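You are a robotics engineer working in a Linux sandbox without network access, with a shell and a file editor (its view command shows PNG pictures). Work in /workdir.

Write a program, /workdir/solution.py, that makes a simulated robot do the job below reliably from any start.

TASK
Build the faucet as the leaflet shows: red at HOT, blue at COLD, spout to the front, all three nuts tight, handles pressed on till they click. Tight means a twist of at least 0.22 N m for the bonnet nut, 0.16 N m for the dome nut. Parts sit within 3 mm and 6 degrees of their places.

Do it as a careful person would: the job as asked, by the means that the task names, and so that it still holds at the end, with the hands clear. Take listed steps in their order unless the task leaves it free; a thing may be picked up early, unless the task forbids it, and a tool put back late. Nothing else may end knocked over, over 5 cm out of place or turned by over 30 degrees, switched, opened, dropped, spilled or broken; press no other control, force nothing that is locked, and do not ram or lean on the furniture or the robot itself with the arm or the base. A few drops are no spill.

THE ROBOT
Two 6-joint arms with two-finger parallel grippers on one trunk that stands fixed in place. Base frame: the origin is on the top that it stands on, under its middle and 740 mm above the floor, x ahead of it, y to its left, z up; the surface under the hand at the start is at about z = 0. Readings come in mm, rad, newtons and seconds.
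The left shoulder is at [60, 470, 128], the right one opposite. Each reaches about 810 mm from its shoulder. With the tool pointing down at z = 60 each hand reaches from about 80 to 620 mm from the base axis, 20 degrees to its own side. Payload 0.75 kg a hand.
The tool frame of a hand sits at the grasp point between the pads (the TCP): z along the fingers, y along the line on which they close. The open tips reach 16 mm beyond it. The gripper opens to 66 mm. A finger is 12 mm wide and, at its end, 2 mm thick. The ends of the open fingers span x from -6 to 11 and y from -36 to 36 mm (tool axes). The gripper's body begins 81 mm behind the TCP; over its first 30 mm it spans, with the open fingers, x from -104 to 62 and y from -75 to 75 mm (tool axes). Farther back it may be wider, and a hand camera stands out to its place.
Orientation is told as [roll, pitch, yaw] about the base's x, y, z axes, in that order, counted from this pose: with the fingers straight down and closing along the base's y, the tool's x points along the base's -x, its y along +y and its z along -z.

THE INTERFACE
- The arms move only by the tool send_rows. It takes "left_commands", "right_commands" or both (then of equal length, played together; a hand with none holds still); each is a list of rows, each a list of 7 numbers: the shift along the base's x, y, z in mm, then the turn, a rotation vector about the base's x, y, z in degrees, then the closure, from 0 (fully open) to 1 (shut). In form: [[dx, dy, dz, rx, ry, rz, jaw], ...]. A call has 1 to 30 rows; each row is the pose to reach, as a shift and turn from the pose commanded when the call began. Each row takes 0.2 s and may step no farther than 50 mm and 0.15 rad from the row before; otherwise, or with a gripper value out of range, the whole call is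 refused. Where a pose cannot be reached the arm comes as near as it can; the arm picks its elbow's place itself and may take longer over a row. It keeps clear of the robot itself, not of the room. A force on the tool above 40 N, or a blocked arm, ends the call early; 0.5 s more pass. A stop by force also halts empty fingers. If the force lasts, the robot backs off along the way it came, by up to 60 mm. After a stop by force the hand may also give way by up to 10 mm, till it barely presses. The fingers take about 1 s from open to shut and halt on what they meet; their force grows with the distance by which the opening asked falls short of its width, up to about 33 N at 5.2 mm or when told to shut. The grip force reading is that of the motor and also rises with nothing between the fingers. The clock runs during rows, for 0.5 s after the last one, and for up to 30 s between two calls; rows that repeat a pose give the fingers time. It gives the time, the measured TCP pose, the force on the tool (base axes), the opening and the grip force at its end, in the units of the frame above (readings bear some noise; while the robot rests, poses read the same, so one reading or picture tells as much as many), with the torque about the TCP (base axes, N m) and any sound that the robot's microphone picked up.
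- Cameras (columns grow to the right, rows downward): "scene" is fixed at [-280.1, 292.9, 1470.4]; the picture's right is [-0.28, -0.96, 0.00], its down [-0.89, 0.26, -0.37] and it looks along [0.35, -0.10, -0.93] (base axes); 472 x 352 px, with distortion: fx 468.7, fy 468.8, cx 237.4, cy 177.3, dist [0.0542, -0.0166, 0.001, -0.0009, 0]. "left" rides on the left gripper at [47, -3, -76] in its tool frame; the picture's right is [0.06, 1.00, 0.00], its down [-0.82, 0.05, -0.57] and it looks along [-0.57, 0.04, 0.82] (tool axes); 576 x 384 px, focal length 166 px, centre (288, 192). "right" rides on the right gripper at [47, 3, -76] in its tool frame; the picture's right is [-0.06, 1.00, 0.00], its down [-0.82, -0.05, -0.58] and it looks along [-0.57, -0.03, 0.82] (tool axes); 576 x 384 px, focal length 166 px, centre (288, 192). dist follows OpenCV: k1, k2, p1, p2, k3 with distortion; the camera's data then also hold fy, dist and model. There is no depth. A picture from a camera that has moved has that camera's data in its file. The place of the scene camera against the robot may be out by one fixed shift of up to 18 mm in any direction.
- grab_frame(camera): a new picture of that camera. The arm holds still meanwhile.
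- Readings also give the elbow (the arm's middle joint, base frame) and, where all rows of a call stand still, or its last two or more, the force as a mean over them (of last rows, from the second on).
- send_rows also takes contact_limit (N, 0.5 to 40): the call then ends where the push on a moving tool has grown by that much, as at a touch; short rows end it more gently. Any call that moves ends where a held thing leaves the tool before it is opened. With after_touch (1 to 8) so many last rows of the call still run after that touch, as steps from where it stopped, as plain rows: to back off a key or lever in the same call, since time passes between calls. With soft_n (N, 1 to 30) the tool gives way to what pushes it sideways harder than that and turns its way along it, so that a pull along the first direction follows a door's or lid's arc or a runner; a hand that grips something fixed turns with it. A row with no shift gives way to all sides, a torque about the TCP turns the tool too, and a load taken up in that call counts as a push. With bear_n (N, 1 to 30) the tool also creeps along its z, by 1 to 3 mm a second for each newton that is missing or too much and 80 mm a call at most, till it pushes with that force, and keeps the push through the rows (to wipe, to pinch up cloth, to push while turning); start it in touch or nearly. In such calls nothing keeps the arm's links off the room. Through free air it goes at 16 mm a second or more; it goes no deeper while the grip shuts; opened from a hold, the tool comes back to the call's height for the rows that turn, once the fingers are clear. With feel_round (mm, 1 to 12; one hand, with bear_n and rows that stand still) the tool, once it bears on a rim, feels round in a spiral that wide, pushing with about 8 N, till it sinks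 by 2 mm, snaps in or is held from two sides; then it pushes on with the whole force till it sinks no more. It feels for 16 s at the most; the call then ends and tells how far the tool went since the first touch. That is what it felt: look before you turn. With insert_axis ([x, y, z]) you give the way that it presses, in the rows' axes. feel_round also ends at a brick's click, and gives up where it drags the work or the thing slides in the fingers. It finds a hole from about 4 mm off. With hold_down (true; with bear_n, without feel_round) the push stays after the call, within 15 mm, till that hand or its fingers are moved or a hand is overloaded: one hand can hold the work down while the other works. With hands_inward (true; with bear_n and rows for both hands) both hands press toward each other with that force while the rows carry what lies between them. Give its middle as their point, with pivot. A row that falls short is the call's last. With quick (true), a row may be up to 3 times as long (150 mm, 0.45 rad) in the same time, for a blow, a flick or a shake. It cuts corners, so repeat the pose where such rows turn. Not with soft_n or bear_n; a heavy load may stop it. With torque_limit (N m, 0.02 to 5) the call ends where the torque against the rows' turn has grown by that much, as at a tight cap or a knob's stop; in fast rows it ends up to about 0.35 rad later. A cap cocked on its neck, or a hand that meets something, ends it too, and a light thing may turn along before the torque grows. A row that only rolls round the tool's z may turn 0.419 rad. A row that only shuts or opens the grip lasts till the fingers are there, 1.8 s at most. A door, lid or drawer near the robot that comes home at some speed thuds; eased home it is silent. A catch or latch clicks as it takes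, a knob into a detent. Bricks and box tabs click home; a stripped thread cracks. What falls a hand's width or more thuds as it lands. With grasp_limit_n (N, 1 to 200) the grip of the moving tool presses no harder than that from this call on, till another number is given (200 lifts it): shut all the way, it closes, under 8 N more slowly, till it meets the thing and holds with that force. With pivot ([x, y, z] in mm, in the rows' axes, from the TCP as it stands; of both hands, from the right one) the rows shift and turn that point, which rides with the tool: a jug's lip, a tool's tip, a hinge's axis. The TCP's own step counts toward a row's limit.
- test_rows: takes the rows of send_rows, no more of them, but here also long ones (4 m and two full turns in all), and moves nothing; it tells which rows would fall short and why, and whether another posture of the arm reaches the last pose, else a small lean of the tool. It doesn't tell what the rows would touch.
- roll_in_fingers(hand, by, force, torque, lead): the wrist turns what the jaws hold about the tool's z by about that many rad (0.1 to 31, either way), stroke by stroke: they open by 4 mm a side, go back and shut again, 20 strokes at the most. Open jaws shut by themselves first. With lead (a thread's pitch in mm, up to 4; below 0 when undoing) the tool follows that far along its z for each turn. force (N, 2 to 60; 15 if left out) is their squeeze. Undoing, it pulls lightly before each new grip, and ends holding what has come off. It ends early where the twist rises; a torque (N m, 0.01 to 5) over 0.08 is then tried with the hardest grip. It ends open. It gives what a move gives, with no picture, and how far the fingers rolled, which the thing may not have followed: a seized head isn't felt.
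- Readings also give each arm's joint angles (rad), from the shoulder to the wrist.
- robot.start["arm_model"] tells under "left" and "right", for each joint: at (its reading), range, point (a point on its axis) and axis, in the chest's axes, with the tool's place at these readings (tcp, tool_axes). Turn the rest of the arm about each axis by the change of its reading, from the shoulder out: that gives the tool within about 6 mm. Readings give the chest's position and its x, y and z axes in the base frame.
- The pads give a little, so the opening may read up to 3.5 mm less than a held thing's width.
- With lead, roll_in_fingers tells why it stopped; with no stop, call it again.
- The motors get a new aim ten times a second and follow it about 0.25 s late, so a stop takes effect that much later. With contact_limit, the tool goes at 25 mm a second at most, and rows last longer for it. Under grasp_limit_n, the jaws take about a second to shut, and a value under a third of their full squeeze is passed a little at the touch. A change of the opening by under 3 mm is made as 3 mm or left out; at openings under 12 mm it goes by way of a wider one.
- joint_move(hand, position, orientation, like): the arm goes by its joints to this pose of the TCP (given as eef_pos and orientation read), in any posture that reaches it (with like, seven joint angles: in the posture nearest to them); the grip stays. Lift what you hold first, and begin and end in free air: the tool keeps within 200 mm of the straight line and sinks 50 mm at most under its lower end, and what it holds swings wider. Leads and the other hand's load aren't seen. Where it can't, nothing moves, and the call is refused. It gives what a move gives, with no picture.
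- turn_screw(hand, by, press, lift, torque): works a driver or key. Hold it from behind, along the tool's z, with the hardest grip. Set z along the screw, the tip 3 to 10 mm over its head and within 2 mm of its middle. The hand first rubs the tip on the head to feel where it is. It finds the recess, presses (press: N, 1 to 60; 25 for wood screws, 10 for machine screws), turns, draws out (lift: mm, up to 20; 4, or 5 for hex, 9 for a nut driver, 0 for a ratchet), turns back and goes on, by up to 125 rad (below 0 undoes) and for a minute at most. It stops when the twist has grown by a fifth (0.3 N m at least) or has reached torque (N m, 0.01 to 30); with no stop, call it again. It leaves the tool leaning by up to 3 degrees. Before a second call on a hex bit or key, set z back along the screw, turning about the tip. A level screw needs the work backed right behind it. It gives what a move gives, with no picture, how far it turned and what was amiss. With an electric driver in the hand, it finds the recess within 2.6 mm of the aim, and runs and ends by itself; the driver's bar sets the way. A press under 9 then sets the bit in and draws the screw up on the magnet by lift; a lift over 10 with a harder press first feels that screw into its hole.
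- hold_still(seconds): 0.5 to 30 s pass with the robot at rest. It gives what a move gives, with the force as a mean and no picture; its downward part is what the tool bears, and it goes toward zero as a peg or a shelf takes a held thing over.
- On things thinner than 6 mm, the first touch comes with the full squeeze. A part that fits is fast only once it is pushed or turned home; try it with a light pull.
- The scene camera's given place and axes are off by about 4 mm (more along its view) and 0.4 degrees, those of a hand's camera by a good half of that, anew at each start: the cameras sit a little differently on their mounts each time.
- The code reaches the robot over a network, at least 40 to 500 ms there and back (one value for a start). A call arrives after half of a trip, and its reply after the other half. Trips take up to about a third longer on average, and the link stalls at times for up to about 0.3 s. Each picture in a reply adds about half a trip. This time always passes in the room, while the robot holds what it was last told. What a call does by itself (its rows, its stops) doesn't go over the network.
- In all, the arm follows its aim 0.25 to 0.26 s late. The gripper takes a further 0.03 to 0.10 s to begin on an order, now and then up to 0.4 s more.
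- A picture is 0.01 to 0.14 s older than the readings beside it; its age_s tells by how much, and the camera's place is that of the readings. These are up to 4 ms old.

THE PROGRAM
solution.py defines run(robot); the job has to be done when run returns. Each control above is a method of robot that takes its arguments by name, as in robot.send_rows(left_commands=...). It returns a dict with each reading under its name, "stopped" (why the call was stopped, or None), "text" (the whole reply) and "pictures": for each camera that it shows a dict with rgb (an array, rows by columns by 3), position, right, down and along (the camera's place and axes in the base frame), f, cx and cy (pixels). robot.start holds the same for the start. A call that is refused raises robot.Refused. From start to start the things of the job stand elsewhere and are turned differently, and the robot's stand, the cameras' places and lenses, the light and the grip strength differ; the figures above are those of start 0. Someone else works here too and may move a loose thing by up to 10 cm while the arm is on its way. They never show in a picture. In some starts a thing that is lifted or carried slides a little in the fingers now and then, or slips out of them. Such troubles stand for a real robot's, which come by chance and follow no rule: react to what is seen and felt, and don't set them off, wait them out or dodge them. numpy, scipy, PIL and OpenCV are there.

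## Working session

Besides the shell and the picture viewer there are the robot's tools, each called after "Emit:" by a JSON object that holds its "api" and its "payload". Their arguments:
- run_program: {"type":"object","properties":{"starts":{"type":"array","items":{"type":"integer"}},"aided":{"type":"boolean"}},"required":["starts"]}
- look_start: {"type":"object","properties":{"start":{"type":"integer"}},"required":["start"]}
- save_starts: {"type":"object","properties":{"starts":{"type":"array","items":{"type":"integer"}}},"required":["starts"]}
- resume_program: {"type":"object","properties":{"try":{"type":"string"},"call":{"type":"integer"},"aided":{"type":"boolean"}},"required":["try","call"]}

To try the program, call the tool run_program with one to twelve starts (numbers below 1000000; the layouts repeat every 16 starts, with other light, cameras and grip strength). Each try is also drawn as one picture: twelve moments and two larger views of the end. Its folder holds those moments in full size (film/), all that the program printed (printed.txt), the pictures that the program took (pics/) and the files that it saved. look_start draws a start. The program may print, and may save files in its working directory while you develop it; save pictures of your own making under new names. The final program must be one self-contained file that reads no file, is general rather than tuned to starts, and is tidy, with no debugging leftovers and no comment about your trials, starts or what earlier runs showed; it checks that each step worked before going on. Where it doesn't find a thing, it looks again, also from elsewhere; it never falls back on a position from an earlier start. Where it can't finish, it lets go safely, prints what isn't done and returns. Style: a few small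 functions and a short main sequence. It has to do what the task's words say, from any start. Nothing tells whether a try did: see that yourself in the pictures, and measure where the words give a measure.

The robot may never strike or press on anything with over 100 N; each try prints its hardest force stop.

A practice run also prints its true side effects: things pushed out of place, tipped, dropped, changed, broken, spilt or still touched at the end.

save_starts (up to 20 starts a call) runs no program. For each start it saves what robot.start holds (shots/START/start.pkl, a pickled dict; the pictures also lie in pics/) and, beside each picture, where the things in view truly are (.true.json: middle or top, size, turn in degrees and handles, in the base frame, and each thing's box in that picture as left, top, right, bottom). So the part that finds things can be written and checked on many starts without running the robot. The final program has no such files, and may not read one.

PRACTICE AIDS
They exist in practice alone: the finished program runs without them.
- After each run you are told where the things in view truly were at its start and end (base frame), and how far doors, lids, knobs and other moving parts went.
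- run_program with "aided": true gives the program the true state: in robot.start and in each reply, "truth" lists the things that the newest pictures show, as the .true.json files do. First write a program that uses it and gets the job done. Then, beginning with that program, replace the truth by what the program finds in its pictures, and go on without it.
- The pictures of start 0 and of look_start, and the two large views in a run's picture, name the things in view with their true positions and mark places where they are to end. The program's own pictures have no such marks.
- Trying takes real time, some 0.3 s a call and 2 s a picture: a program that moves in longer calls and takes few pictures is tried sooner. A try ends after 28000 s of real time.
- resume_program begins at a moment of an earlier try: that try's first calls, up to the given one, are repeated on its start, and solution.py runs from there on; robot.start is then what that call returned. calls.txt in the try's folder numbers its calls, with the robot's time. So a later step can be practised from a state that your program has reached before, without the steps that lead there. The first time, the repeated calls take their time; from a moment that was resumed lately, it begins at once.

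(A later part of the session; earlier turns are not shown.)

```bash
cd /workdir && cat src/f_watch.py src/h_job.py src/d_tour.py
```

```text
# -------------------------------------------------------- moving and looking

def go(world, arm, pose, held=None):
    path = plan_path(world, arm, pose, held)
    must(arm.follow(let_down(world, arm, path, held) if held else path) or arm.check_step())


def park(world, arm):
    if np.abs(arm.goal - PARKED[arm.side]).max() > 0.5:
        go(world, arm, PARKED[arm.side])


def travel(world, arm, pose, held=None):
    """Takes one hand to a pose, with the other one out of its way unless that offers a part."""
    other = world.other_than(arm)
    if not other.shut:
        park(world, other)
    go(world, arm, pose, held)


def is_sure(part):
    return part.merit > kind_of(part.name).least_merit


def look_from(world, point, back, height, earlier=()):
    """Takes a view of a point from a free place above it and to one side, away from earlier views."""
    poses = [frame(point, turn_z(yaw) @ DOWN @ turn_y(pitch)) @ frame((back, 0, -height)) for yaw in YAWS for pitch in (0, -0.35)]
    eyes = [apply(pose, world.arms[0].mount[:3, 3]) for pose in poses]
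    hidden = np.array([world.depth(np.linspace(eye, point, 12)[:-4]).min() < 3 for eye in eyes])
    known = np.array([sum(max(1 - np.linalg.norm(eye - view.eye) / 150, 0) for view in earlier) for eye in eyes])
    arm, (pose,) = easiest(world, [[pose] for pose in poses], OPEN, hidden + 2 * known)
    arm.closure = 0.0
    travel(world, arm, pose)
    return arm.look()


def add_parts(world, name, views, count=1, **where):
    """Enters so many parts of a name as the views show for sure. Returns them."""
    found = []
    for part in world.candidates(name, views, **where):
        if len(found) < count and is_sure(part) and all(np.linalg.norm(part.middle - other.middle) > 25 for other in found):
            found.append(part)
    world.loose += found
    trace("found", name, found, views[-1])  #dev
    return found


def look_round(world, name, point, reach):
    """Looks for a part near a point, from several sides. Returns whether it is there."""
    views = []
    for _ in range(3):
        views.append(look_from(world, point * [1, 1, 0], 20, 170, views))
        if len(views) > 1 and add_parts(world, name, views, near=point, reach=reach):
            return True
    return False


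def take_stock(world, views):
    """Finds all loose parts anew in views of the whole table."""
    for part in list(world.loose):
        world.forget(part)
    for name in filter(world.missing, LOOKS):
        add_parts(world, name, views, world.missing(name))
    level_map.cache_clear()


def search(world, name):
    """Looks for a part: round where it was last known, then all over the table, then closely at what resembles it."""
    if name in world.last_seen and look_round(world, name, world.last_seen[name], 170):
        return
    views = []
    for arm in world.arms:
        arm.closure = 0.0
        for stop in TOURS[arm.side]:
            travel(world, arm, hand_pose(*stop))
            views.append(arm.look())
    take_stock(world, views)
    guesses = world.candidates(name, views)[:4] if world.missing(name) else []
    if not any(look_round(world, name, guess.middle, 40) for guess in guesses) and world.missing(name):
        raise Lost(f"the {name} is nowhere to be seen")


def see_loose(world, part, views):
    """The part as fitted to near views of it."""
    others, spout = world.things, part.name == "spout"
    leaning = spout or abs(part.axis[2]) < 0.99
    spin = leaning or kind_of(part.name).turns < 24
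    if part.at[2] > 200:
        starts = [part.moved(part.pose @ frame((x, y, 0))) for x in (-6, 0, 6) for y in (-6, 0, 6)]
        return best_rated([fit(start, views, [3, 3, 3, 0.02, 0.02, 0.02], others) for start in starts], views, others)
    starts = [part, likeliest(part.name, spread_out(part.pose, 4, 2, (-3, 0, 3) if spin else (0,)), views, 400)]
    starts += [part.moved(part.pose @ frame((x, 0, 0))) for x in (-5, 5) if spout]
    return fit_resting(starts, views, [3, 3, 1, 0, 0, 0.06 * spin], others, leaning)


def see_held(world, view, held):
    """Refits a held part's pose in the tool's frame to a view. It counts as shifted between the pads only if that is plain."""
    pinch, spout = frame((0, 0, TIP - 5)), held.name == "spout"

    def best_fit(starts, roll, lean):
        poses = [view.tool @ pinch @ frame(z * UP, turn_y(angle)) @ np.linalg.inv(pinch) @ held.pose @ frame(slide * PIPE)
                 for slide, z, angle in starts]
        spread = [1.5, 0.2, 1.5, roll if spout else 0.003, lean, 0.02]
        return best_rated([fit(held.moved(pose), [view], spread, world.things, view.tool @ pinch) for pose in poses], [view], world.things)

    straight = best_fit([(0, 0, 0), (0, 4, 0)], 0.01, 0.03 if spout else 0.004)
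    slid = best_fit([*itertools.product((0,), (0, 4), (-0.3, -0.1, 0.1, 0.3)), *[(-6, 0, 0), (6, 0, 0)] * spout], 0.08, 0.06)
    best = slid if slid.score[0] > straight.score[0] + 0.035 else straight
    trace("held", view, best)  #dev
    held.pose = np.linalg.inv(view.tool) @ best.pose


def watch_base(world, view, *held):
    """Refits the base to a view. A poor fit is undone; with much of the base in sight, it means that the base has been moved."""
    ends, start = [(-SEAT_SPACING, 0, 0), (SEAT_SPACING, 0, 0)], world.base.pose
    others = [*world.without(world.base).things, *held]
    for _ in range(4):
        before = apply(world.base.pose, ends)
        world.place_base(fit(world.base, [view], [3, 3, 1.5, 0, 0, 0.02], others, reaches=(5, 3, 2, 1.2, 0.8)))
        if np.abs(apply(world.base.pose, ends) - before)[:, :2].max() < 1.5:
            break
    world.base.score = rate(world.base, [view], others)
    trace("base", view, world.base)  #dev
    if world.base.score[0] < 0.48:
        world.place_base(world.base.moved(start))
        if len(visible_edges(world.base, view, others)[0]) > 250:
            world.base_astray = True
            raise Trouble("the base is no longer where it was")


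def find_base_again(world):
    views = []
    for _ in range(3):
        views.append(look_from(world, world.base.at, 40, 240, views))
    start = shifted(world.base.pose, -world.base.at[2] * UP)
    world.place_base(find_large("base", spread_out(start, 110, 10, range(-30, 31, 6)), views))
    world.base_astray = False


def hidden_edges(part, view, others):
    """How clearly a view shows the edges that the part would hide if it were there, from 0 to 1."""
    strengths = [np.full(12, 0.5)]
    for thing in others:
        points, directions = visible_edges(thing, view, [other for other in others if other is not thing])
        hidden = ~in_sight(view, apply(thing.pose, points), [part])
        if hidden.any():
            strengths.append(edge_clearness(view, thing.pose, points[hidden], directions[hidden]))
    return np.concatenate(strengths).mean()


def inspect(world, part):
    """Looks from the side at a part's place on the base. Returns the part as seen there."""
    kind, others, views = kind_of(part.name), world.without(part).things, []
    for _ in range(3):
        view = look_from(world, part.at + 15 * UP, 50, 75, views)
        watch_base(world, view)
        starts = [shifted(part.pose, lift * UP) for lift in np.arange(0, kind.entry - kind.home + 4, 4)]
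        spread = [0.5, 0.5, 2, 0.02, 0.02, 0.1 * (kind.turns < 24)]
        seen = best_rated([fit(part.moved(start), [view], spread, others, frame(start[:3, 3])) for start in starts], [view], others)
        trace("inspect", view, seen)  #dev
        if np.prod(seen.score) > 0.55 or (part.name != "bearing ring" and seen.score[0] > hidden_edges(seen, view, others) + 0.08):
            return seen
        views.append(view)
    world.mounted.remove(part)
    world.last_seen[part.name] = part.at
    raise Trouble("it is not on its place")


# ------------------------------------------------------------------ the job

def survey(arms, rise):
    """Looks over the table with both hands, calibrates them on what they see, and finds the things."""
    must(arms[1].swing(inverse("right", PARKED["right"])))
    views = tour(arms[0], rise) + tour(arms[1], rise)
    matches = shared_rays(views)
    calibrate(arms, views, matches)
    large = [thing.moved(shifted(thing.pose, -thing.at[2] * UP)) for thing in (find_base(views), find_board(views))]
    world = World(arms, views, *calibrate(arms, views, matches, large, ((0.003, 4), (0.002, 2), (0.002, 1))))
    trace("base score", rate(world.base, views), rate(world.board, views))  #dev
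    if rate(world.base, views)[0] < 0.45:
        raise Trouble("the base is not in sight")
    take_stock(world, views)
    trace("survey", world)  #dev
    return world


def get_bearings(arms):
    for rise in (0, 25, -15):
        try:
            return survey(arms, rise)
        except Trouble as trouble:
            print(f"Looking again: {trouble}")
    raise Lost("the faucet base was not found")


def place_of(world, name, x):
    """A part as it is to sit on the base, facing the front."""
    return Thing(name, world.base.pose @ frame((x, 0, kind_of(name).home), turn_z(-np.pi / 2)))


def make_room(world):
    """Slides the base a little by its post if the spout would otherwise touch something."""
    for _ in range(2):
        spout, rest = place_of(world, "spout", 0), world.without(world.base, *world.mounted)
        pipe, block = apply(spout.pose, spout.shape.points[::5]), apply(world.base.pose, world.base.shape.solids[0].outline(8)[0])
        if rest.depth(pipe).min() > 6:
            return
        shift = max((far * out for far in (10, 18, 26, 34) for out in circle(24)), key=lambda shift: min(
            rest.depth(pipe + shift).min(), 18) + min(rest.depth(block - 12 * UP + shift).min(), 6) - 0.1 * np.linalg.norm(shift))
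        tools = [fingertips_at(world.base.at + 72 * UP, yaw) for yaw in YAWS]
        moved = drag(world, [tool for tool in tools if abs(tool[:3, 1] @ unit(shift)) > 0.8], 50, frame(shift))
        world.place_base(world.base.moved(shifted(world.base.pose, moved)))
        for _ in range(2):
            watch_base(world, look_from(world, world.base.at + 60 * UP, 40, 130))


def straighten(world, part):
    """Swivels the spout or a handle on its post until it faces the front. Returns it as seen then."""
    for _ in range(4):
        seen = inspect(world, part)
        aside = heading(part.pose[:3, :3].T @ seen.pose[:3, 0])
        if abs(aside) < np.radians(2.8):
            return seen
        at, spins = ((110, 0, 44), (0, 180)) if part.name == "spout" else ((0, 0, 8), (45, 135, 225, 315))
        tools = [part.pose @ frame(axes=turn_z(aside)) @ fingertips_at(at, np.radians(spin)) for spin in spins]
        drag(world.without(part), tools, 44, part.pose @ frame(axes=turn_z(-aside)) @ np.linalg.inv(part.pose))
    raise Trouble("it does not face the front")


def seat(world, part):
    """Screws or presses a part home, and sees or hears that it is."""
    kind = kind_of(part.name)
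    fast = not kind.torque and part.name != "spout"
    for attempt in range(4):
        lift = (straighten if fast and kind.turns < 24 else inspect)(world, part).at[2] - part.at[2]
        if "handle" in part.name:
            if press(world, part, lift, 40):
                return
        elif fast and lift < 2.6 + 0.5 * attempt:
            return
        elif kind.torque:
            fast = tighten(world, part, lift)
        else:
            press(world, part, lift, 14)
            fast = True
    raise Lost(f"the {part.name} does not go home")


def install(world, name, x):
    """Does one step of the leaflet, and tries again after a mishap."""
    part = None
    for _ in range(8):
        try:
            if world.base_astray:
                find_base_again(world)
            for _ in range(4):
                if part not in world.mounted:
                    part = place_of(world, name, x)
                    bring(world, part)
            if part not in world.mounted:
                raise Trouble("it cannot be brought to the base")
            return seat(world, part)
        except Trouble as trouble:
            print(f"Mishap with the {name}: {trouble}")
            trace("mishap", name, trouble)  #dev
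            for arm in world.arms:
                arm.setbacks.append(arm.goal)
    raise Lost(f"the {name} could not be fitted")


STEPS = [("hot cartridge", -SEAT_SPACING), ("cold cartridge", SEAT_SPACING), ("bonnet nut", -SEAT_SPACING), ("bonnet nut", SEAT_SPACING),
         ("bell cover", -SEAT_SPACING), ("bell cover", SEAT_SPACING), ("bearing ring", 0), ("spout", 0), ("dome nut", 0),
         ("hot handle", -SEAT_SPACING), ("cold handle", SEAT_SPACING)]
COUNTS = Counter(name for name, _ in STEPS)


def withdraw(world):
    for arm in world.arms:
        try:
            park(world, arm)
        except Trouble as trouble:
            print(f"The {arm.side} hand stays where it is: {trouble}")


def run(robot):
    world, to_do = None, list(STEPS)
    try:
        world = get_bearings([Arm(robot, "left"), Arm(robot, "right")])
        for name, x in STEPS:
            if name == "bearing ring":
                make_room(world)
            install(world, name, x)
            to_do.pop(0)
        straighten(world, next(part for part in world.mounted if part.name == "spout"))
        print("The faucet is built.")
    except (Trouble, Lost, robot.Refused) as trouble:
        print(f"Stopped: {trouble}. Not done: {', '.join(name for name, _ in to_do) or 'turning the spout to the front'}.")
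    if world:
        withdraw(world)
TOURS = {
    "left": [((330, 490, 250), 0, 12, 0), ((480, 460, 240), 0, 0, 10), ((440, 400, 240), -10, -12, -15),
             ((430, 330, 250), 12, 0, -110), ((480, 200, 250), 8, -10, 10), ((370, 70, 240), -10, 0, 55),
             ((200, 140, 230), 10, 0, -120), ((200, 260, 230), 0, 5, 0), ((350, 250, 220), -12, 0, -25),
             ((330, 450, 250), -8, 0, 70)],
    "right": [((540, -190, 230), 0, -15, 5), ((450, -60, 240), 10, -18, 50), ((290, -30, 230), -8, -8, 10),
              ((190, -130, 220), 0, 0, 45), ((190, -170, 230), 0, 0, 170), ((330, -130, 230), 12, 0, 140),
              ((480, -150, 230), -12, -12, 80), ((380, -190, 220), 10, 0, 15)],
}
PARKED = {"left": hand_pose((330, 440, 270), 0, 0, 0), "right": hand_pose((350, -430, 270), 0, 0, 0)}


def tour(arm, rise):
    views = []
    for stop in TOURS[arm.side]:
        must(arm.swing(inverse(arm.side, shifted(hand_pose(*stop), rise * UP))))
        views.append(arm.look())
    must(arm.swing(inverse(arm.side, PARKED[arm.side])))
    arm.mount = mean_frame([np.linalg.inv(view.read_pose) @ view.reported for view in views])
    arm.table_tint = table_tint(views)
    arm.white = white_level(views)
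    return views


def table_tint(views):
    grid = plane_grid([120, 300, 0], [0, -10, 0], [10, 0, 0], 50, 38).reshape(-1, 3)
    tints = np.concatenate([view.sample(view.tints(), grid[view.sample(view.free, grid) > 0]) for view in views])
    tint = np.median(tints, axis=0)
    for _ in range(4):
        tint = np.median(tints[np.linalg.norm(tints - tint, axis=1) < 0.06], axis=0)
    return tint


def white_level(views):
    """How much bluer than the table the colourless things are in this light."""
    a, b = np.concatenate([view.tints()[::4, ::4][view.free[::4, ::4] > 0] - view.arm.table_tint for view in views]).T
    return np.median((b - a)[(b - a > 0.17) & (np.abs(a + b) < 0.06)])
```

```bash
cd /workdir && cat src/c7_world.py src/c5_find.py
```

```text
# ------------------------------------------------------------------- world

BOARD_TOP, CLUTTER_HEIGHT = 12.0, 105.0


class Hull:
    """A convex obstacle: what lies behind all of its planes, each given by a point and a normal."""

    def __init__(self, *planes):
        self.normals = unit(np.array([normal for _, normal in planes], float))
        self.levels = np.array([np.dot(point, normal) for (point, _), normal in zip(planes, self.normals)])

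    def distance(self, points):
        return (points @ self.normals.T - self.levels).max(-1)


class Clutter:
    """Unknown things on the table, taken as columns over the larger patches that they cover, with a margin."""

    def __init__(self, covered):
        covered = covered.astype(np.uint8)
        footprint = cv2.dilate(covered & cv2.dilate(cv2.erode(covered, disc(16)), disc(26)), disc(6))
        inside, outside = (cv2.distanceTransform(m, cv2.DIST_L2, 5) for m in (footprint, 1 - footprint))
        self.field = CELL * (outside - inside)

    def distance(self, points):
        row, column = (np.clip((points[..., k] - GRID[0, 0, k]) / CELL + 0.5, 0, self.field.shape[k] - 1).astype(int) for k in (0, 1))
        return np.maximum(self.field[row, column], points[..., 2] - CLUTTER_HEIGHT)


def robot_body():
    foot = Shape(Lathe([(0, 0, OTHER), (105, 0, OTHER), (105, 10, OTHER), (68, 10, OTHER), (68, 85, OTHER),
                        (50, 85, OTHER), (50, 170, OTHER), (0, 170, OTHER)]))
    mast = Shape(rod((0, 0, 0), (0, 0, 35), 50, OTHER), rod((0, 0, 0), (0, 0, 105), 40, OTHER),
                 rod((0, 0, 90), (-80, -10, 550), 28, OTHER))
    return [Thing("mast", np.eye(4), mast)] + [Thing("foot", frame(at * [1, 1, 0]), foot) for at in SHOULDERS.values()]


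def leaflet_stand(leaflet):
    """The space under the leaflet and its back leaf."""
    across, normal = leaflet.pose[:3, 1], leaflet.axis
    ridge = apply(leaflet.pose, [297, 0, 0])
    return Hull((ridge, normal), (ridge, unit(normal * [-1, -1, 0]) + [0, 0, 0.2]), (ridge, UP),
                (ridge + 212 * across, across), (ridge - 212 * across, -across))


def bare_map(views):
    """Where some view shows bare table or wood."""
    shown = (view.sample(view.paints[..., WOOD:] * view.free[..., None], GRID).sum(-1) for view in views)
    return np.any([cv2.blur(layer, (5, 5)) > 0.8 for layer in shown], axis=0)


def find_wall(grey):
    """The wall along the table's left edge: the line beyond which the map most plainly turns grey."""
    contrast = cv2.filter2D(grey.astype(np.float32), -1, np.r_[np.full(6, -2.0), 0, np.ones(12)][None], anchor=(6, 0))

    def plainness(line):
        x = np.arange(160, 600, 4.0)
        return read_pixels(contrast, np.column_stack([line[0] + line[1] * (x - 380) - GRID[0, 0, 1], x - GRID[0, 0, 0]]) / CELL).sum()

    y, slope = max(itertools.product(np.arange(540, 740, 2.0), np.arange(-0.15, 0.15, 0.01)), key=plainness)
    return Hull(((380, y, 0), (slope, -1, 0)))


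class World:
    """What is known of the table and the things on it."""

    def __init__(self, arms, views, base, board):
        self.arms, self.base, self.board, self.leaflet = arms, base, board, find_leaflet(views)
        self.fittings, self.loose, self.mounted = Thing("fittings", board.pose), [], []
        self.absent, self.last_seen, self.base_astray = [], {}, False
        paints = paint_map(views, 0)
        self.fixed, self.body = [find_wall(paints[..., GREY]), leaflet_stand(self.leaflet)], robot_body()
        self.fixed.append(Clutter(~bare_map(views) & (paints[..., WOOD:].sum(-1) < 0.5) & (self.depth(GRID + 5 * UP) > 15)))

    @property
    def things(self):
        things = self.base, self.board, self.fittings, self.leaflet, *self.loose, *self.mounted
        return [thing for thing in things if thing not in self.absent]

    def missing(self, name):
        return COUNTS[name] - sum(thing.name == name for thing in self.things)

    def other_than(self, arm):
        return next(other for other in self.arms if other is not arm)

    def without(self, *things):
        """The world as it would be with some things taken away."""
        other = copy.copy(self)
        other.absent = [*self.absent, *things]
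        return other

    def holding(self, part):
        """The world as it would be with a part added."""
        other = copy.copy(self)
        other.loose = [*self.loose, part]
        return other

    def forget(self, part):
        """Takes a loose part off the list, and notes where to look for it."""
        self.loose.remove(part)
        self.last_seen[part.name] = part.middle

    def place_base(self, base):
        """Takes a new pose of the base, with all that is on it."""
        change = base.pose @ np.linalg.inv(self.base.pose)
        for thing in (self.base, *self.mounted):
            thing.pose = change @ thing.pose

    def depth(self, points):
        """Distances of points from all that stands on the table, as far as they are small."""
        depth = np.min([obstacle.distance(points) for obstacle in self.fixed], axis=0)
        for thing in (*self.body, *self.things):
            near = np.sum((points - thing.middle) ** 2, axis=-1) < (thing.shape.size + 65) ** 2
            depth[near] = np.minimum(depth[near], thing.distance(points[near]))
        return depth

    def apart(self, points):
        """Distances of points from the loose parts, as seen from above."""
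        skins = [apply(part.pose, part.shape.points)[:, :2] for part in self.loose]
        return KDTree(np.concatenate([[(1e4, 0)], *skins])).query(points[..., :2])[0]

    def floors(self, name, points):
        """The heights at which a part may rest, each with a mask of the points where it may."""
        outside = self.board.distance(points * [1, 1, 0] + 6 * UP)
        floors = [(0.0, outside > -5), (BOARD_TOP, outside < 6)]
        floors += [(top, self.base.distance(points * [1, 1, 0] + (top - 10) * UP) < 0) for top in (40.0, 60.0) if name != "spout"]
        return floors + [(BOARD_TOP + 8, outside < 0)] * (name == "bearing ring")

    def candidates(self, name, views, near=None, reach=np.inf):
        """The ways in which a part may be lying about, each fitted to the views, the best first."""
        found = []
        for look in LOOKS[name]:
            axes = Rotation.from_euler("zxy", look.lean, degrees=True).as_matrix()
            lift = axes[2] @ look.spot - (SHAPES[name].points @ axes[2]).min()
            for k, (floor, _) in enumerate(self.floors(name, GRID[0, :1])):
                spots = patches(level_map(tuple(views), 5 * round((floor + lift) / 5))[..., look.paint], look.radius)
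                spots = spots[self.floors(name, spots)[k][1]] + (floor + lift) * UP
                if near is not None:
                    spots = spots[np.linalg.norm((spots - near)[:, :2], axis=1) < reach]
                room = np.minimum(self.depth(spots) - min(lift, look.radius) / 2, self.apart(spots) - 0.7 * look.radius)
                for spot in spots[room > 0][:6]:
                    poses = [frame(spot, turn_z(2 * np.pi * n / look.yaws) @ axes) @ frame(-np.array(look.spot))
                             for n in range(look.yaws)]
                    found += [thing for thing in self.try_poses(name, look, poses, best_views(views, spot, self.things))
                              if self.floors(name, apply(thing.pose, [look.spot]))[k][1]]
        return sorted(found, key=lambda thing: -thing.merit)

    def try_poses(self, name, look, poses, views):
        if look.yaws > 1:
            skins = painted_skin(SHAPES[name], np.array(poses), 60)[0]
            poses = [pose for pose, depth in zip(poses, self.depth(skins)) if np.percentile(depth, 15) > -5]
        if not poses or not views:
            return []
        thing = likeliest(name, poses, views)
        thing = likeliest(name, spread_out(thing.pose, 6, 3, (-3, 0, 3) if look.yaws > 1 else (0,)), views, 400)
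        return [fit_resting([thing], views, [3, 3, 0.4, 0, 0, 0.1 * (look.yaws > 1)], self.things, look.lean[2] % 180)]


# ---------------------------------------------------------- finding things

CELL = 2.0
GRID = plane_grid([-40, -360, 0], [0, CELL, 0], [CELL, 0, 0], 560, 380)


def paint_map(views, height):
    """The paints that the views show on a level plane; the nearest view counts most."""
    strips = []
    for points in np.array_split(GRID + height * UP, 20):
        total, weights = 0, 1e-6
        for view in views:
            pixels = view.project(points)
            weight = read_pixels(view.free, pixels) * (4e4 / ((points - view.eye) ** 2).sum(-1)) ** 1.5
            total, weights = total + read_pixels(view.paints, pixels) * weight[..., None], weights + weight
        strips.append((total / weights[..., None]).astype(np.float16))
    return np.concatenate(strips)


level_map = lru_cache(8)(paint_map)


def disc(radius):
    size = 2 * int(radius / CELL) + 1
    return cv2.getStructuringElement(cv2.MORPH_ELLIPSE, (size, size))


def patches(layer, radius):
    """Middles of the round patches in a map, the clearest first."""
    inner, outer = (cv2.filter2D(layer.astype(np.float32), -1, disc(r) / disc(r).sum()) for r in (radius, 1.42 * radius + 3))
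    contrast = np.pad((inner - outer)[10:-10, 10:-10], 10)
    peaks = (contrast == cv2.dilate(contrast, disc(12))) & (contrast > 0.04)
    return GRID[peaks][np.argsort(-contrast[peaks])]


def painted_skin(shape, poses, count):
    """Points of the skin whose paint is known, in each pose, with their normals and paints."""
    painted = np.flatnonzero(shape.paints != OTHER)
    chosen = painted[(np.arange(count) * 0.618 % 1 * len(painted)).astype(int)]
    turned = np.swapaxes(poses[:, :3, :3], 1, 2)
    return shape.points[chosen] @ turned + poses[:, None, :3, 3], shape.normals[chosen] @ turned, shape.paints[chosen]


def paint_shown(view, points, normals, paints):
    """How large each skin point is in the view, and how much it has its paint. Chrome is grey where it mirrors the room."""
    pixels, rays = view.project(points), view.eye - points
    distance = np.linalg.norm(rays, axis=-1)
    facing = (rays * normals).sum(-1) / distance
    telling = (paints != CHROME) | (2 * facing * normals[..., 2] - rays[..., 2] / distance > 0.1)
    size = np.maximum(facing, 0) * telling * read_pixels(view.free, pixels) / distance ** 2
    return size, read_pixels(view.paints, pixels)[:, np.arange(len(paints)), paints % 6]


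def likeness(shape, poses, views, count):
    """For each pose, how much more of the shape's skin shows its own paint than does not."""
    skin = painted_skin(shape, poses, count)
    return sum((size * (shown - 0.4)).sum(1) for size, shown in (paint_shown(view, *skin) for view in views))


def likeliest(name, poses, views, count=200):
    poses = np.array(poses)
    chunks = np.array_split(poses, len(poses) * count // 20000 + 1)
    return Thing(name, poses[np.argmax(np.concatenate([likeness(SHAPES[name], chunk, views, count) for chunk in chunks]))])


def rate(thing, views, others=()):
    """How clearly the views show the thing's edges and its paints, each from 0 to 1."""
    edges, paints = np.array([0, 4e-5]), np.array([0, 1e-5])
    skin = painted_skin(thing.shape, thing.pose[None], 400)
    for view in views:
        points, directions = visible_edges(thing, view, others)
        if len(points) > 5:
            clearness = edge_clearness(view, thing.pose, points, directions)
            edges += np.array([clearness.sum(), len(points)]) / np.sum((view.eye - thing.middle) ** 2)
        size, shown = paint_shown(view, *skin)
        size = size[0] * in_sight(view, skin[0][0] + 0.3 * skin[1][0], [thing, *others])
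        paints += [size @ shown[0], size.sum()]
    return edges[0] / edges[1], paints[0] / paints[1]


def best_rated(things, views, others):
    for thing in things:
        thing.score = rate(thing, views, others)
    return max(things, key=lambda thing: thing.merit)


def fit_resting(starts, views, spread, others, may_lean):
    """The best fit of a part from some poses at rest. The spout's mirroring edges must show another lean plainly."""
    kept = best_rated([fit(start, views, spread, others) for start in starts], views, others)
    if not may_lean:
        return kept
    free = best_rated([fit(start, views, np.add(spread, [0, 0, 1.4, 0.1, 0.1, 0]), others) for start in (kept, starts[0])], views, others)
    free.score = free.score[0] - 0.07 * (free.name == "spout"), free.score[1]
    return max(kept, free, key=lambda thing: thing.merit)


def best_views(views, point, others=(), count=5):
    """The nearest views that have a point in sight."""
    seeing = [view for view in views if in_sight(view, np.array([point], float), others)[0]]
    return sorted(seeing, key=lambda view: np.linalg.norm(view.eye - point))[:count]


def spread_out(pose, reach, step, yaws):
    """The pose shifted over a square and turned by each of the yaws, in degrees."""
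    shifts = np.arange(-reach, reach + 0.1, step)
    return [frame(pose[:3, 3] + [x, y, 0], turn_z(np.radians(yaw)) @ pose[:3, :3])
            for x in shifts for y in shifts for yaw in yaws]


def find_large(name, poses, views):
    thing = likeliest(name, poses, views)
    thing = likeliest(name, spread_out(thing.pose, 12, 4, (-4, -2, 0, 2, 4)), views, 600)
    return fit(thing, views, [8, 8, 1, 0, 0, 0.06], reaches=(4, 3, 2, 1.2))


def find_base(views):
    seats = patches(paint_map(views, 72)[..., BRASS], 14)[:25]
    poses = [frame((a + b) / 2, turn_z(heading(b - a))) for a, b in itertools.combinations(seats, 2)
             if abs(np.linalg.norm(b - a) - 2 * SEAT_SPACING) < 16]
    if not poses:
        raise Trouble("the base is not in sight")
    base = find_large("base", poses, views)
    dots = apply(base.pose, [(x, y, 40) for y in (-42, 42) for x in (-124.7, 124.7)])
    shown = sum(view.sample(view.paints, dots) * in_sight(view, dots + UP, [base])[:, None] for view in views)
    if shown[0, RED] + shown[1, BLUE] < shown[3, RED] + shown[2, BLUE]:
        base = base.moved(base.pose @ frame(axes=turn_z(np.pi)))
    return base


def find_board(views):
    places = patches(paint_map(views, 12)[..., WOOD], 80)[:3]
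    board = find_large("board", [p for at in places for p in spread_out(frame(at), 60, 20, range(0, 180, 10))], views)
    return max(board, board.moved(board.pose @ frame(axes=turn_z(np.pi))), key=lambda way: rate(Thing("fittings", way.pose), views)[0])


def find_leaflet(views):
    return find_large("leaflet", spread_out(frame((520, 170, 0), turn_y(np.radians(-62.5))), 120, 15, (-5, 0, 5)), views)


@dataclass
class Look:
    """How a part shows from above in one of the ways it can rest."""
    paint: int
    spot: tuple
    radius: float
    yaws: int = 1
    lean: tuple = (0, 0, 0)  # degrees about z, then x, then y


def cartridge_looks(paint):
    return [Look(paint, (0, 0, 26), 10), Look(paint, (0, 0, 16), 12, 24, (0, 0, 104)), Look(paint, (0, 0, 16), 12, 24, (0, 0, 74))]


def handle_looks(paint):
    return [Look(paint, (0, 0, 21), 26, 36), Look(paint, (0, 0, 16), 26, 36, (0, 0, 180)), Look(paint, (0, 0, 18), 20, 36, (45, 0, 58))]


SPOUT_NOD = 12.5  # degrees by which the spout leans when it stands on its hub and its nozzle
LOOKS = {
    "spout": [*(Look(GREY, (0, 0, 43), 19, 120, (0, 0, nod)) for nod in (0, SPOUT_NOD, 17)),
              Look(GREY, (0, 0, 21), 20, 120, (0, 90, 2.5)), Look(GREY, (0, 0, 21), 20, 120, (0, -90, 2.5))],
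    "hot handle": handle_looks(RED),
    "cold handle": handle_looks(BLUE),
    "hot cartridge": cartridge_looks(RED),
    "cold cartridge": cartridge_looks(BLUE),
    "bonnet nut": [Look(BRASS, (0, 0, 14), 17), Look(BRASS, (0, 0, 2), 17, 1, (0, 0, 180)), Look(BRASS, (0, 0, 8), 13, 24, (0, 0, 90))],
    "bearing ring": [Look(GREY, (0, 0, 4), 20)],
    "bell cover": [Look(GREY, (0, 0, 28), 19), Look(GREY, (0, 0, 2), 25, 1, (0, 0, 180)), Look(GREY, (0, 0, 12), 18, 24, (0, 0, 101))],
    "dome nut": [Look(GREY, (0, 0, 18), 17), Look(GREY, (0, 0, 0), 19, 1, (0, 0, 180)), Look(GREY, (0, 0, 9), 14, 24, (0, 0, 90))],
}
```

```bash
cd /workdir && cat src/a_geometry.py src/c0_view.py src/c1_shapes.py src/c2_models.py
```

```text
"""Builds the kitchen faucet of the leaflet with two arms and their hand cameras.

Lengths are in mm, angles in rad, poses are 4 x 4 matrices in the robot's base frame.
"""
import copy
import itertools
from collections import Counter
from contextlib import suppress
from dataclasses import dataclass
from functools import cached_property, lru_cache, partial

import cv2
import numpy as np
from scipy.optimize import least_squares
from scipy.spatial import KDTree
from scipy.spatial.transform import Rotation

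UP = np.array([0.0, 0.0, 1.0])
DOWN = np.diag([-1.0, 1.0, -1.0])


class Trouble(Exception):
    """A step did not work as planned."""


class Lost(Exception):
    """The job cannot go on."""


def must(stop):
    if stop:
        raise Trouble(stop)


# ---------------------------------------------------------------- geometry

def frame(at=(0, 0, 0), axes=None):
    pose = np.eye(4)
    pose[:3, 3] = at
    if axes is not None:
        pose[:3, :3] = axes
    return pose


def turn(vector):
    return cv2.Rodrigues(np.array(vector, float))[0]


def turn_vector(axes):
    return Rotation.from_matrix(axes).as_rotvec()


def turn_y(angle):
    c, s = np.cos(angle), np.sin(angle)
    return np.array([[c, 0, s], [0, 1, 0], [-s, 0, c]])


def turn_z(angle):
    c, s = np.cos(angle), np.sin(angle)
    return np.array([[c, -s, 0], [s, c, 0], [0, 0, 1]])


def mean_frame(poses):
    poses = np.array(poses)
    return frame(poses[:, :3, 3].mean(0), Rotation.from_matrix(poses[:, :3, :3]).mean().as_matrix())


def apply(pose, points):
    return np.asarray(points, float) @ pose[:3, :3].T + pose[:3, 3]


def shifted(pose, by):
    return frame(by) @ pose


def unit(v):
    return v / np.maximum(np.linalg.norm(v, axis=-1, keepdims=True), 1e-9)


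def wrap(angle, period=2 * np.pi):
    return (angle + period / 2) % period - period / 2


def heading(v):
    return np.arctan2(v[1], v[0])


def plane_grid(origin, across, up, width, height):
    columns, rows = np.meshgrid(np.arange(width), np.arange(height))
    return np.array(origin) + columns[..., None] * np.array(across) + rows[..., None] * np.array(up)


def hand_pose(at, roll, pitch, yaw):
    """Tool pose from angles in degrees, counted from fingers straight down."""
    return frame(at, Rotation.from_euler("xyz", [roll, pitch, yaw], degrees=True).as_matrix() @ DOWN)


# -------------------------------------------------------------- kinematics

SHOULDERS = {"left": np.array([60.0, 470.0, 128.0]), "right": np.array([60.0, -470.0, 128.0])}
UPPER_ARM = np.array([59.55, 0.0, 300.0])
FOREARM, HAND_LENGTH = 300.0, 199.75
JOINT_LOW = np.array([-2.9, -1.7, 0.3, -2.9, 0.2, -2.95])
JOINT_HIGH = np.array([2.9, 1.17, 3.02, 2.9, 2.12, 2.95])
STRETCHED = 0.5


def forward(side, q):
    axes = turn_z(q[0]) @ turn_y(q[1])
    elbow = SHOULDERS[side] + axes @ UPPER_ARM
    axes = axes @ turn_y(q[2])
    wrist = elbow + FOREARM * axes[:, 2]
    axes = axes @ turn_z(q[3]) @ turn_y(q[4]) @ turn_z(q[5])
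    return frame(wrist + HAND_LENGTH * axes[:, 2], axes)


def inverse(side, pose):
    """Joint angles for a tool pose, elbow up; a pose out of reach gives the stretched arm."""
    wrist = pose[:3, 3] - HAND_LENGTH * pose[:3, 2] - SHOULDERS[side]
    upper, bend = np.linalg.norm(UPPER_ARM), np.arctan2(UPPER_ARM[0], UPPER_ARM[2])
    span = min(np.linalg.norm(wrist), upper + FOREARM - 1e-6)
    inner = np.arccos((upper ** 2 + span ** 2 - FOREARM ** 2) / (2 * upper * span))
    knee = np.arccos((upper ** 2 + FOREARM ** 2 - span ** 2) / (2 * upper * FOREARM))
    q = [heading(wrist), np.arctan2(np.hypot(*wrist[:2]), wrist[2]) - inner - bend, np.pi - knee + bend]
    rest = (turn_z(q[0]) @ turn_y(q[1] + q[2])).T @ pose[:3, :3]
    return np.array(q + [heading(rest[:, 2]), np.arccos(np.clip(rest[2, 2], -1, 1)), np.arctan2(rest[2, 1], -rest[2, 0])])


def within_limits(q):
    return bool(np.all(q > JOINT_LOW) and np.all(q < JOINT_HIGH))


# ---------------------------------------------------------------- pictures

RED, BLUE, BRASS, GREY, WOOD, TABLE, OTHER = range(7)
CHROME = GREY + 6
# Corners of one finger: tool x, distance outward from its pad, tool z.
FINGER = np.array([(-1.6, -0.2, 15), (8.8, -0.2, 15.8), (8.8, 2, 15.8), (-22, 4.5, -45), (26, 7, -38), (25, 26, -38),
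                   (29, 26, -48), (-20, 6, -68), (22, 45, -68), (-20, 90, -68)])
# The outline that an open finger shows to its hand's camera, in the tool frame.
FINGER_OUTLINE = np.array([(19.72, 55.4, -38), (8.55, 33.33, 15.38), (-1.13, 32.95, 14.5), (-19.04, 37.52, -40)])


class View:
    """A hand camera's picture, with the camera's place corrected by its arm's calibration."""

    def __init__(self, arm, picture):
        self.arm, self.rgb, self.gap = arm, picture["rgb"], arm.gap
        self.focal = picture["f"]
        self.centre = np.array([picture["cx"], picture["cy"]]) - 0.5
        self.reported, self.read_pose = camera_frame(picture), arm.read_pose()
        self.locate()

    def locate(self):
        self.joints = inverse(self.arm.side, self.reported @ np.linalg.inv(self.arm.mount))
        self.tool = forward(self.arm.side, self.joints + self.arm.errors[:6])
        self.camera = self.tool @ self.arm.true_mount()
        self.eye = self.camera[:3, 3]

    @cached_property
    def free(self):
        return self.clear_of_fingers(1)

    def logs(self):
        return np.log(cv2.GaussianBlur(self.rgb.astype(np.float32), (0, 0), 0.6) + 20)

    def tints(self):
        logs = self.logs()
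        return logs[..., ::2] - logs[..., 1:2]

    @cached_property
    def paints(self):
        """How much each pixel looks like each paint, judged against the table's colour."""
        a, b = np.moveaxis(cv2.GaussianBlur(self.tints(), (0, 0), 0.5) - self.arm.table_tint, 2, 0)
        red, blue, brass = ramp(np.minimum(a, a + b), 0.1, 0.22), ramp(b, 0.29, 0.39), ramp(-a - b, 0.14, 0.22)
        plain = (1 - red) * (1 - blue) * (1 - brass)
        grey = plain * ramp((b - a) / self.arm.white, 0.48, 0.76)
        wood = (plain - grey) * ramp(-a - b, 0.025, 0.055)
        return packed([red, blue, brass, grey, wood, plain - grey - wood])

    @cached_property
    def slopes(self):
        logs = self.logs()
        return packed([cv2.Scharr(logs, -1, *order, scale=1 / 32) for order in ((1, 0), (0, 1))])

    def project(self, points):
        local = (np.asarray(points) - self.eye) @ self.camera[:3, :3]
        return self.centre + self.focal * local[..., :2] / np.maximum(local[..., 2:], 1e-3)

    def local_rays(self, pixels):
        flat = (np.asarray(pixels, float) - self.centre) / self.focal
        return unit(np.concatenate([flat, np.ones_like(flat[..., :1])], axis=-1))

    def sample(self, image, points):
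        return read_pixels(image, self.project(points))

    def clear_of_fingers(self, margin):
        mask = np.ones(self.rgb.shape[:2], np.uint8)
        for sign in (-1, 1):
            corners = self.project(apply(self.tool, (FINGER + [0, self.gap / 2, 0]) * [1, sign, 1]))
            cv2.fillConvexPoly(mask, cv2.convexHull(np.round(corners).astype(np.int32)), 0)
        mask[-25:] = 0
        return cv2.erode(mask, np.ones((2 * margin + 1,) * 2), borderValue=0)


def ramp(x, low, high):
    return np.clip((x - low) / (high - low), 0, 1)


def camera_frame(picture):
    axes = np.array([picture["right"], picture["down"], picture["along"]]).T
    return frame(picture["position"], Rotation.from_matrix(axes).as_matrix())


def packed(layers):
    """Layers of a picture in fixed point, which read_pixels undoes."""
    return (np.dstack(layers) * 8192).astype(np.int16)


def read_pixels(image, pixels):
    flat = np.clip(pixels, -9, 9999).astype(np.float32).reshape(-1, 2)
    padded = np.resize(flat, (len(flat) // 512 + 1, 512, 2))
    values = cv2.remap(image, padded, None, cv2.INTER_LINEAR).reshape(-1, *image.shape[2:])
    values = values[:len(flat)].reshape(*pixels.shape[:-1], *image.shape[2:])
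    return values / np.float32(8192) if image.dtype == np.int16 else values


# ------------------------------------------------------------------ shapes

class Lathe:
    """A solid of revolution. The profile lists (radius, height, paint of the next face) anticlockwise."""

    def __init__(self, profile, pose=None):
        self.pose = np.eye(4) if pose is None else pose
        self.back = np.linalg.inv(self.pose)
        self.corners = np.array([p[:2] for p in profile], float)
        self.paints = np.array([p[2] for p in profile])
        self.sides = np.roll(self.corners, -1, axis=0) - self.corners
        self.normals = unit(self.sides[:, ::-1] * [1, -1])
        self.real = self.corners[:, 0] + self.corners[:, 0] + self.sides[:, 0] > 0
        self.low = self.corners[:, 1].min() - 8
        self.field = self.distance_field()

    def distance_field(self):
        width, height = (4 * (self.corners.max(0) - [0, self.low] + 8)).astype(int)
        solid = np.zeros((height, width), np.uint8)
        cv2.fillPoly(solid, [np.round(4 * (self.corners - [0, self.low])).astype(np.int32)], 1)
        inside, outside = (cv2.distanceTransform(m, cv2.DIST_L2, cv2.DIST_MASK_PRECISE) for m in (solid, 1 - solid))
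        return (outside - np.maximum(inside - 1, 0)) / 4

    def distance(self, points):
        p = apply(self.back, points)
        r, z = 4 * np.hypot(p[..., 0], p[..., 1]), 4 * (p[..., 2] - self.low)
        row, column = np.clip(z, 0, len(self.field) - 1), np.minimum(r, self.field.shape[1] - 1)
        return self.field[(row + 0.5).astype(int), (column + 0.5).astype(int)] + np.hypot(r - column, z - row) / 4

    def edges(self, eye, step):
        """Points and directions of the rims and outlines that show from the eye."""
        eye = apply(self.back, eye)
        points, directions = [], []
        for k, (r, z) in enumerate(self.corners):
            before, after = self.normals[k - 1], self.normals[k]
            if r > 0:
                out = circle(max(int(6.3 * r / step), 8))
                sight = np.column_stack([out @ eye - r, np.full(len(out), eye[2] - z)])
                sharp = before @ after < 0.75 or self.paints[k - 1] != self.paints[k]
                keep = ((sight @ before > 0) != (sight @ after > 0)) | (sharp & (sight @ after > 0))
                points.append(r * out[keep] + z * UP)
                directions.append(np.cross(UP, out[keep]))
            cosine = (after[0] * r - after[1] * (eye[2] - z)) / max(after[0] * np.hypot(*eye[:2]), 1e-6)
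            if self.real[k] and after[0] > 0.05 and abs(cosine) < 1:
                along = self.corners[k] + np.outer(midpoints(np.linalg.norm(self.sides[k]), step), self.sides[k])
                for sign in (-1, 1):
                    out = turn_z(heading(eye) + sign * np.arccos(cosine))[:, 0]
                    points.append(along @ [out, UP])
                    directions.append(np.tile(unit(self.sides[k] @ [out, UP]), (len(along), 1)))
        return apply(self.pose, np.concatenate(points)), np.concatenate(directions) @ self.pose[:3, :3].T

    def skin(self, step):
        """Points spread over the surface, with their normals and paints."""
        rows = []
        for corner, side, normal, paint in zip(*(a[self.real] for a in (self.corners, self.sides, self.normals, self.paints))):
            for r, z in corner + np.outer(midpoints(np.linalg.norm(side), step), side):
                out = circle(max(int(6.3 * r / step), 3))
                rows.append(np.column_stack([r * out + z * UP, normal[0] * out + normal[1] * UP, np.full(len(out), paint)]))
        rows = np.concatenate(rows)
        return apply(self.pose, rows[:, :3]), rows[:, 3:6] @ self.pose[:3, :3].T, rows[:, 6].astype(int)


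class Slab:
    """An upright block, with its ends rounded by the given radius."""

    def __init__(self, centre, size, paint=OTHER, radius=0.0):
        self.centre, self.half, self.paint, self.radius = np.array(centre, float), np.array(size) / 2, paint, radius

    def distance(self, points):
        d = np.abs(points - self.centre) - self.half + [self.radius, self.radius, 0]
        flat = np.linalg.norm(np.maximum(d[..., :2], 0), axis=-1) + np.minimum(d[..., :2].max(-1), 0) - self.radius
        return np.hypot(np.maximum(flat, 0), np.maximum(d[..., 2], 0)) + np.minimum(np.maximum(flat, d[..., 2]), 0)

    def outline(self, step):
        points, normals = [], []
        for k in range(4):
            axes = turn_z(k * np.pi / 2)
            a, b = np.abs(self.half @ axes)[:2] - self.radius
            for t in midpoints(2 * b, step) if b else []:
                points.append(axes @ [a + self.radius, b * (2 * t - 1), 0])
                normals.append(axes[:, 0])
            for t in midpoints(1.57 * self.radius, step) if self.radius else []:
                normals.append(axes @ turn_z(t * np.pi / 2)[:, 0])
                points.append(axes @ [a, b, 0] + self.radius * normals[-1])
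        return np.array(points) + self.centre, np.array(normals)

    def edges(self, eye, step):
        points, normals = self.outline(3 * step)
        lift = self.half[2] * UP
        return np.concatenate([points + lift, points - lift]), np.tile(np.cross(UP, normals), (2, 1))

    def skin(self, step):
        x, y = np.meshgrid(*((2 * midpoints(2 * h, 3 * step) - 1) * h for h in self.half[:2]))
        top = self.centre + np.column_stack([x.ravel(), y.ravel(), np.full(x.size, self.half[2])])
        top = top[self.distance(top) < 0.1]
        return top, np.tile(UP, (len(top), 1)), np.full(len(top), self.paint)


class Shape:
    """Solids joined into one rigid thing."""

    def __init__(self, *solids):
        self.solids = solids
        points, normals, paints = (np.concatenate(a) for a in zip(*(solid.skin(2.5) for solid in solids)))
        outer = self.distance(points + 0.6 * normals) > 0.2
        self.points, self.normals, self.paints = points[outer], normals[outer], paints[outer]
        self.middle = (points.min(0) + points.max(0)) / 2
        self.size = np.linalg.norm(points - self.middle, axis=1).max()

    def distance(self, points):
        return np.min([solid.distance(points) for solid in self.solids], axis=0)

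    def edges(self, eye, step):
        return (np.concatenate(a) for a in zip(*(solid.edges(eye, step) for solid in self.solids)))


def circle(count):
    angles = (np.arange(count) + 0.5) * 2 * np.pi / count
    return np.column_stack([np.cos(angles), np.sin(angles), np.zeros(count)])


def midpoints(length, step):
    count = max(round(length / step), 1)
    return (np.arange(count) + 0.5) / count


def rod(start, end, radius, paint):
    start, end = np.array(start, float), np.array(end, float)
    length = np.linalg.norm(end - start)
    profile = [(0, 0, paint), (radius, 0, paint), (radius, length, paint), (0, length, paint)]
    return Lathe(profile, frame(start, swivel(UP, end - start)))


def swivel(a, b):
    """The shortest turn from one direction to another."""
    return Rotation.align_vectors([b], [a])[0].as_matrix()


# ------------------------------------------------- the things of the job

SEAT_SPACING = 101.6
PIPE = unit(np.array([123.0, 0.0, 55.0]))


def cartridge_shape(paint):
    return Shape(Lathe([(0, 0, paint), (7.5, 0, paint), (8.5, 1, paint), (8.5, 17, BRASS), (11, 17, BRASS), (11, 19, BRASS),
                        (8, 19, paint), (8, 32, paint), (7, 33, paint), (3.8, 33, BRASS), (3.8, 48, BRASS), (3, 49, BRASS),
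                        (0, 49, BRASS)]))


def handle_shape(paint):
    hub = Lathe([(4, 0, paint), (10, 0, paint), (11, 8, paint), (11, 25, paint), (10.3, 26, paint), (9.3, 26, GREY), (0, 26, OTHER),
                 (0, 14, OTHER), (4, 14, OTHER)])
    spoke = [(0, 9, paint), (3.6, 9, paint), (3.6, 21, paint), (5, 24, paint), (5, 26.5, paint), (3.5, 29, paint), (0, 30, paint)]
    return Shape(hub, *(Lathe(spoke, frame(20 * UP, turn_z(k * np.pi / 2) @ turn_y(np.pi / 2))) for k in range(4)))


def base_shape():
    seat = [(0, 55, BRASS), (12, 55, BRASS), (12, 64, BRASS), (13.3, 65, BRASS), (13.3, 73.5, BRASS), (12, 75, BRASS),
            (9.5, 75, BRASS), (9.3, 60, BRASS), (0, 60, BRASS)]
    post = [(0, 55, GREY), (21.5, 55, GREY), (21.5, 66, GREY), (12, 66, BRASS), (12, 113, BRASS), (10.5, 115, BRASS),
            (8, 115, BRASS), (8, 124.5, BRASS), (6.5, 126, BRASS), (0, 126, BRASS)]
    return Shape(Slab((0, 0, 20), (300, 110, 40), WOOD), Slab((0, 0, 50), (262, 58, 20), GREY, 29), Lathe(post),
                 *(Lathe(seat, frame((x, 0, 0))) for x in (-SEAT_SPACING, SEAT_SPACING)),
                 *(rod((x, -42, 39), (x, -42, 40.3), 6.8, paint) for x, paint in ((-124.7, RED), (124.7, BLUE))))


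def spout_shape():
    hub = Lathe([(12.3, 0, CHROME), (19.5, 0, CHROME), (19.5, 43, CHROME), (12.3, 43, OTHER)])
    bends = [(15, 0, 21.5), (53, 0, 25.5), (176, 0, 80.5), (186, 0, 79), (190.5, 0, 70), (190.5, 0, 56)]
    return Shape(hub, *(rod(a, b, 8.2, CHROME) for a, b in zip(bends, bends[1:])), rod((190.5, 0, 38), (190.5, 0, 57), 10.8, CHROME))


def fittings_shape():
    """The sockets, bars and pegs on the parts board."""
    socket = [(9, 12, WOOD), (12.5, 12, WOOD), (12.5, 22, WOOD), (9, 22, WOOD)]
    return Shape(*(Lathe(socket, frame((x, -35, 0))) for x in (-9, 67)), *(Slab((x, -35, 16), (6, 30, 8), WOOD) for x in (-99, -81)),
                 rod((100, 38, 12), (100, 38, 40), 11.5, WOOD), rod((-90, 38, 12), (-90, 38, 50), 9, WOOD))


SHAPES = {
    "base": base_shape(),
    "board": Shape(Slab((0, 0, 6), (280, 150, 12), WOOD)),
    "fittings": fittings_shape(),
    "leaflet": Shape(Slab((148.5, 0, -1), (297, 420, 2), GREY)),
    "hot cartridge": cartridge_shape(RED),
    "cold cartridge": cartridge_shape(BLUE),
    "bonnet nut": Shape(Lathe([(13.5, 0, BRASS), (16.6, 0, BRASS), (16.6, 15, BRASS), (16, 16, BRASS), (8.5, 16, OTHER),
                               (8.5, 13, OTHER), (13.5, 13, OTHER)])),
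    "bell cover": Shape(Lathe([(18.3, 0, CHROME), (25.5, 0, CHROME), (25.5, 2.5, CHROME), (23, 8, CHROME), (21, 20, CHROME),
                               (18.5, 28, CHROME), (8.5, 28, OTHER), (8.5, 23, OTHER), (18.3, 23, OTHER)])),
    "bearing ring": Shape(Lathe([(12.4, 0, GREY), (19.5, 0, GREY), (19.5, 4, GREY), (12.4, 4, GREY)])),
    "spout": spout_shape(),
    "dome nut": Shape(Lathe([(8, 0, CHROME), (19, 0, CHROME), (19, 13, CHROME), (18, 16, GREY), (13, 19.7, GREY),
                             (0, 22, OTHER), (0, 13, OTHER), (8, 13, OTHER)])),
    "hot handle": handle_shape(RED),
    "cold handle": handle_shape(BLUE),
}
```

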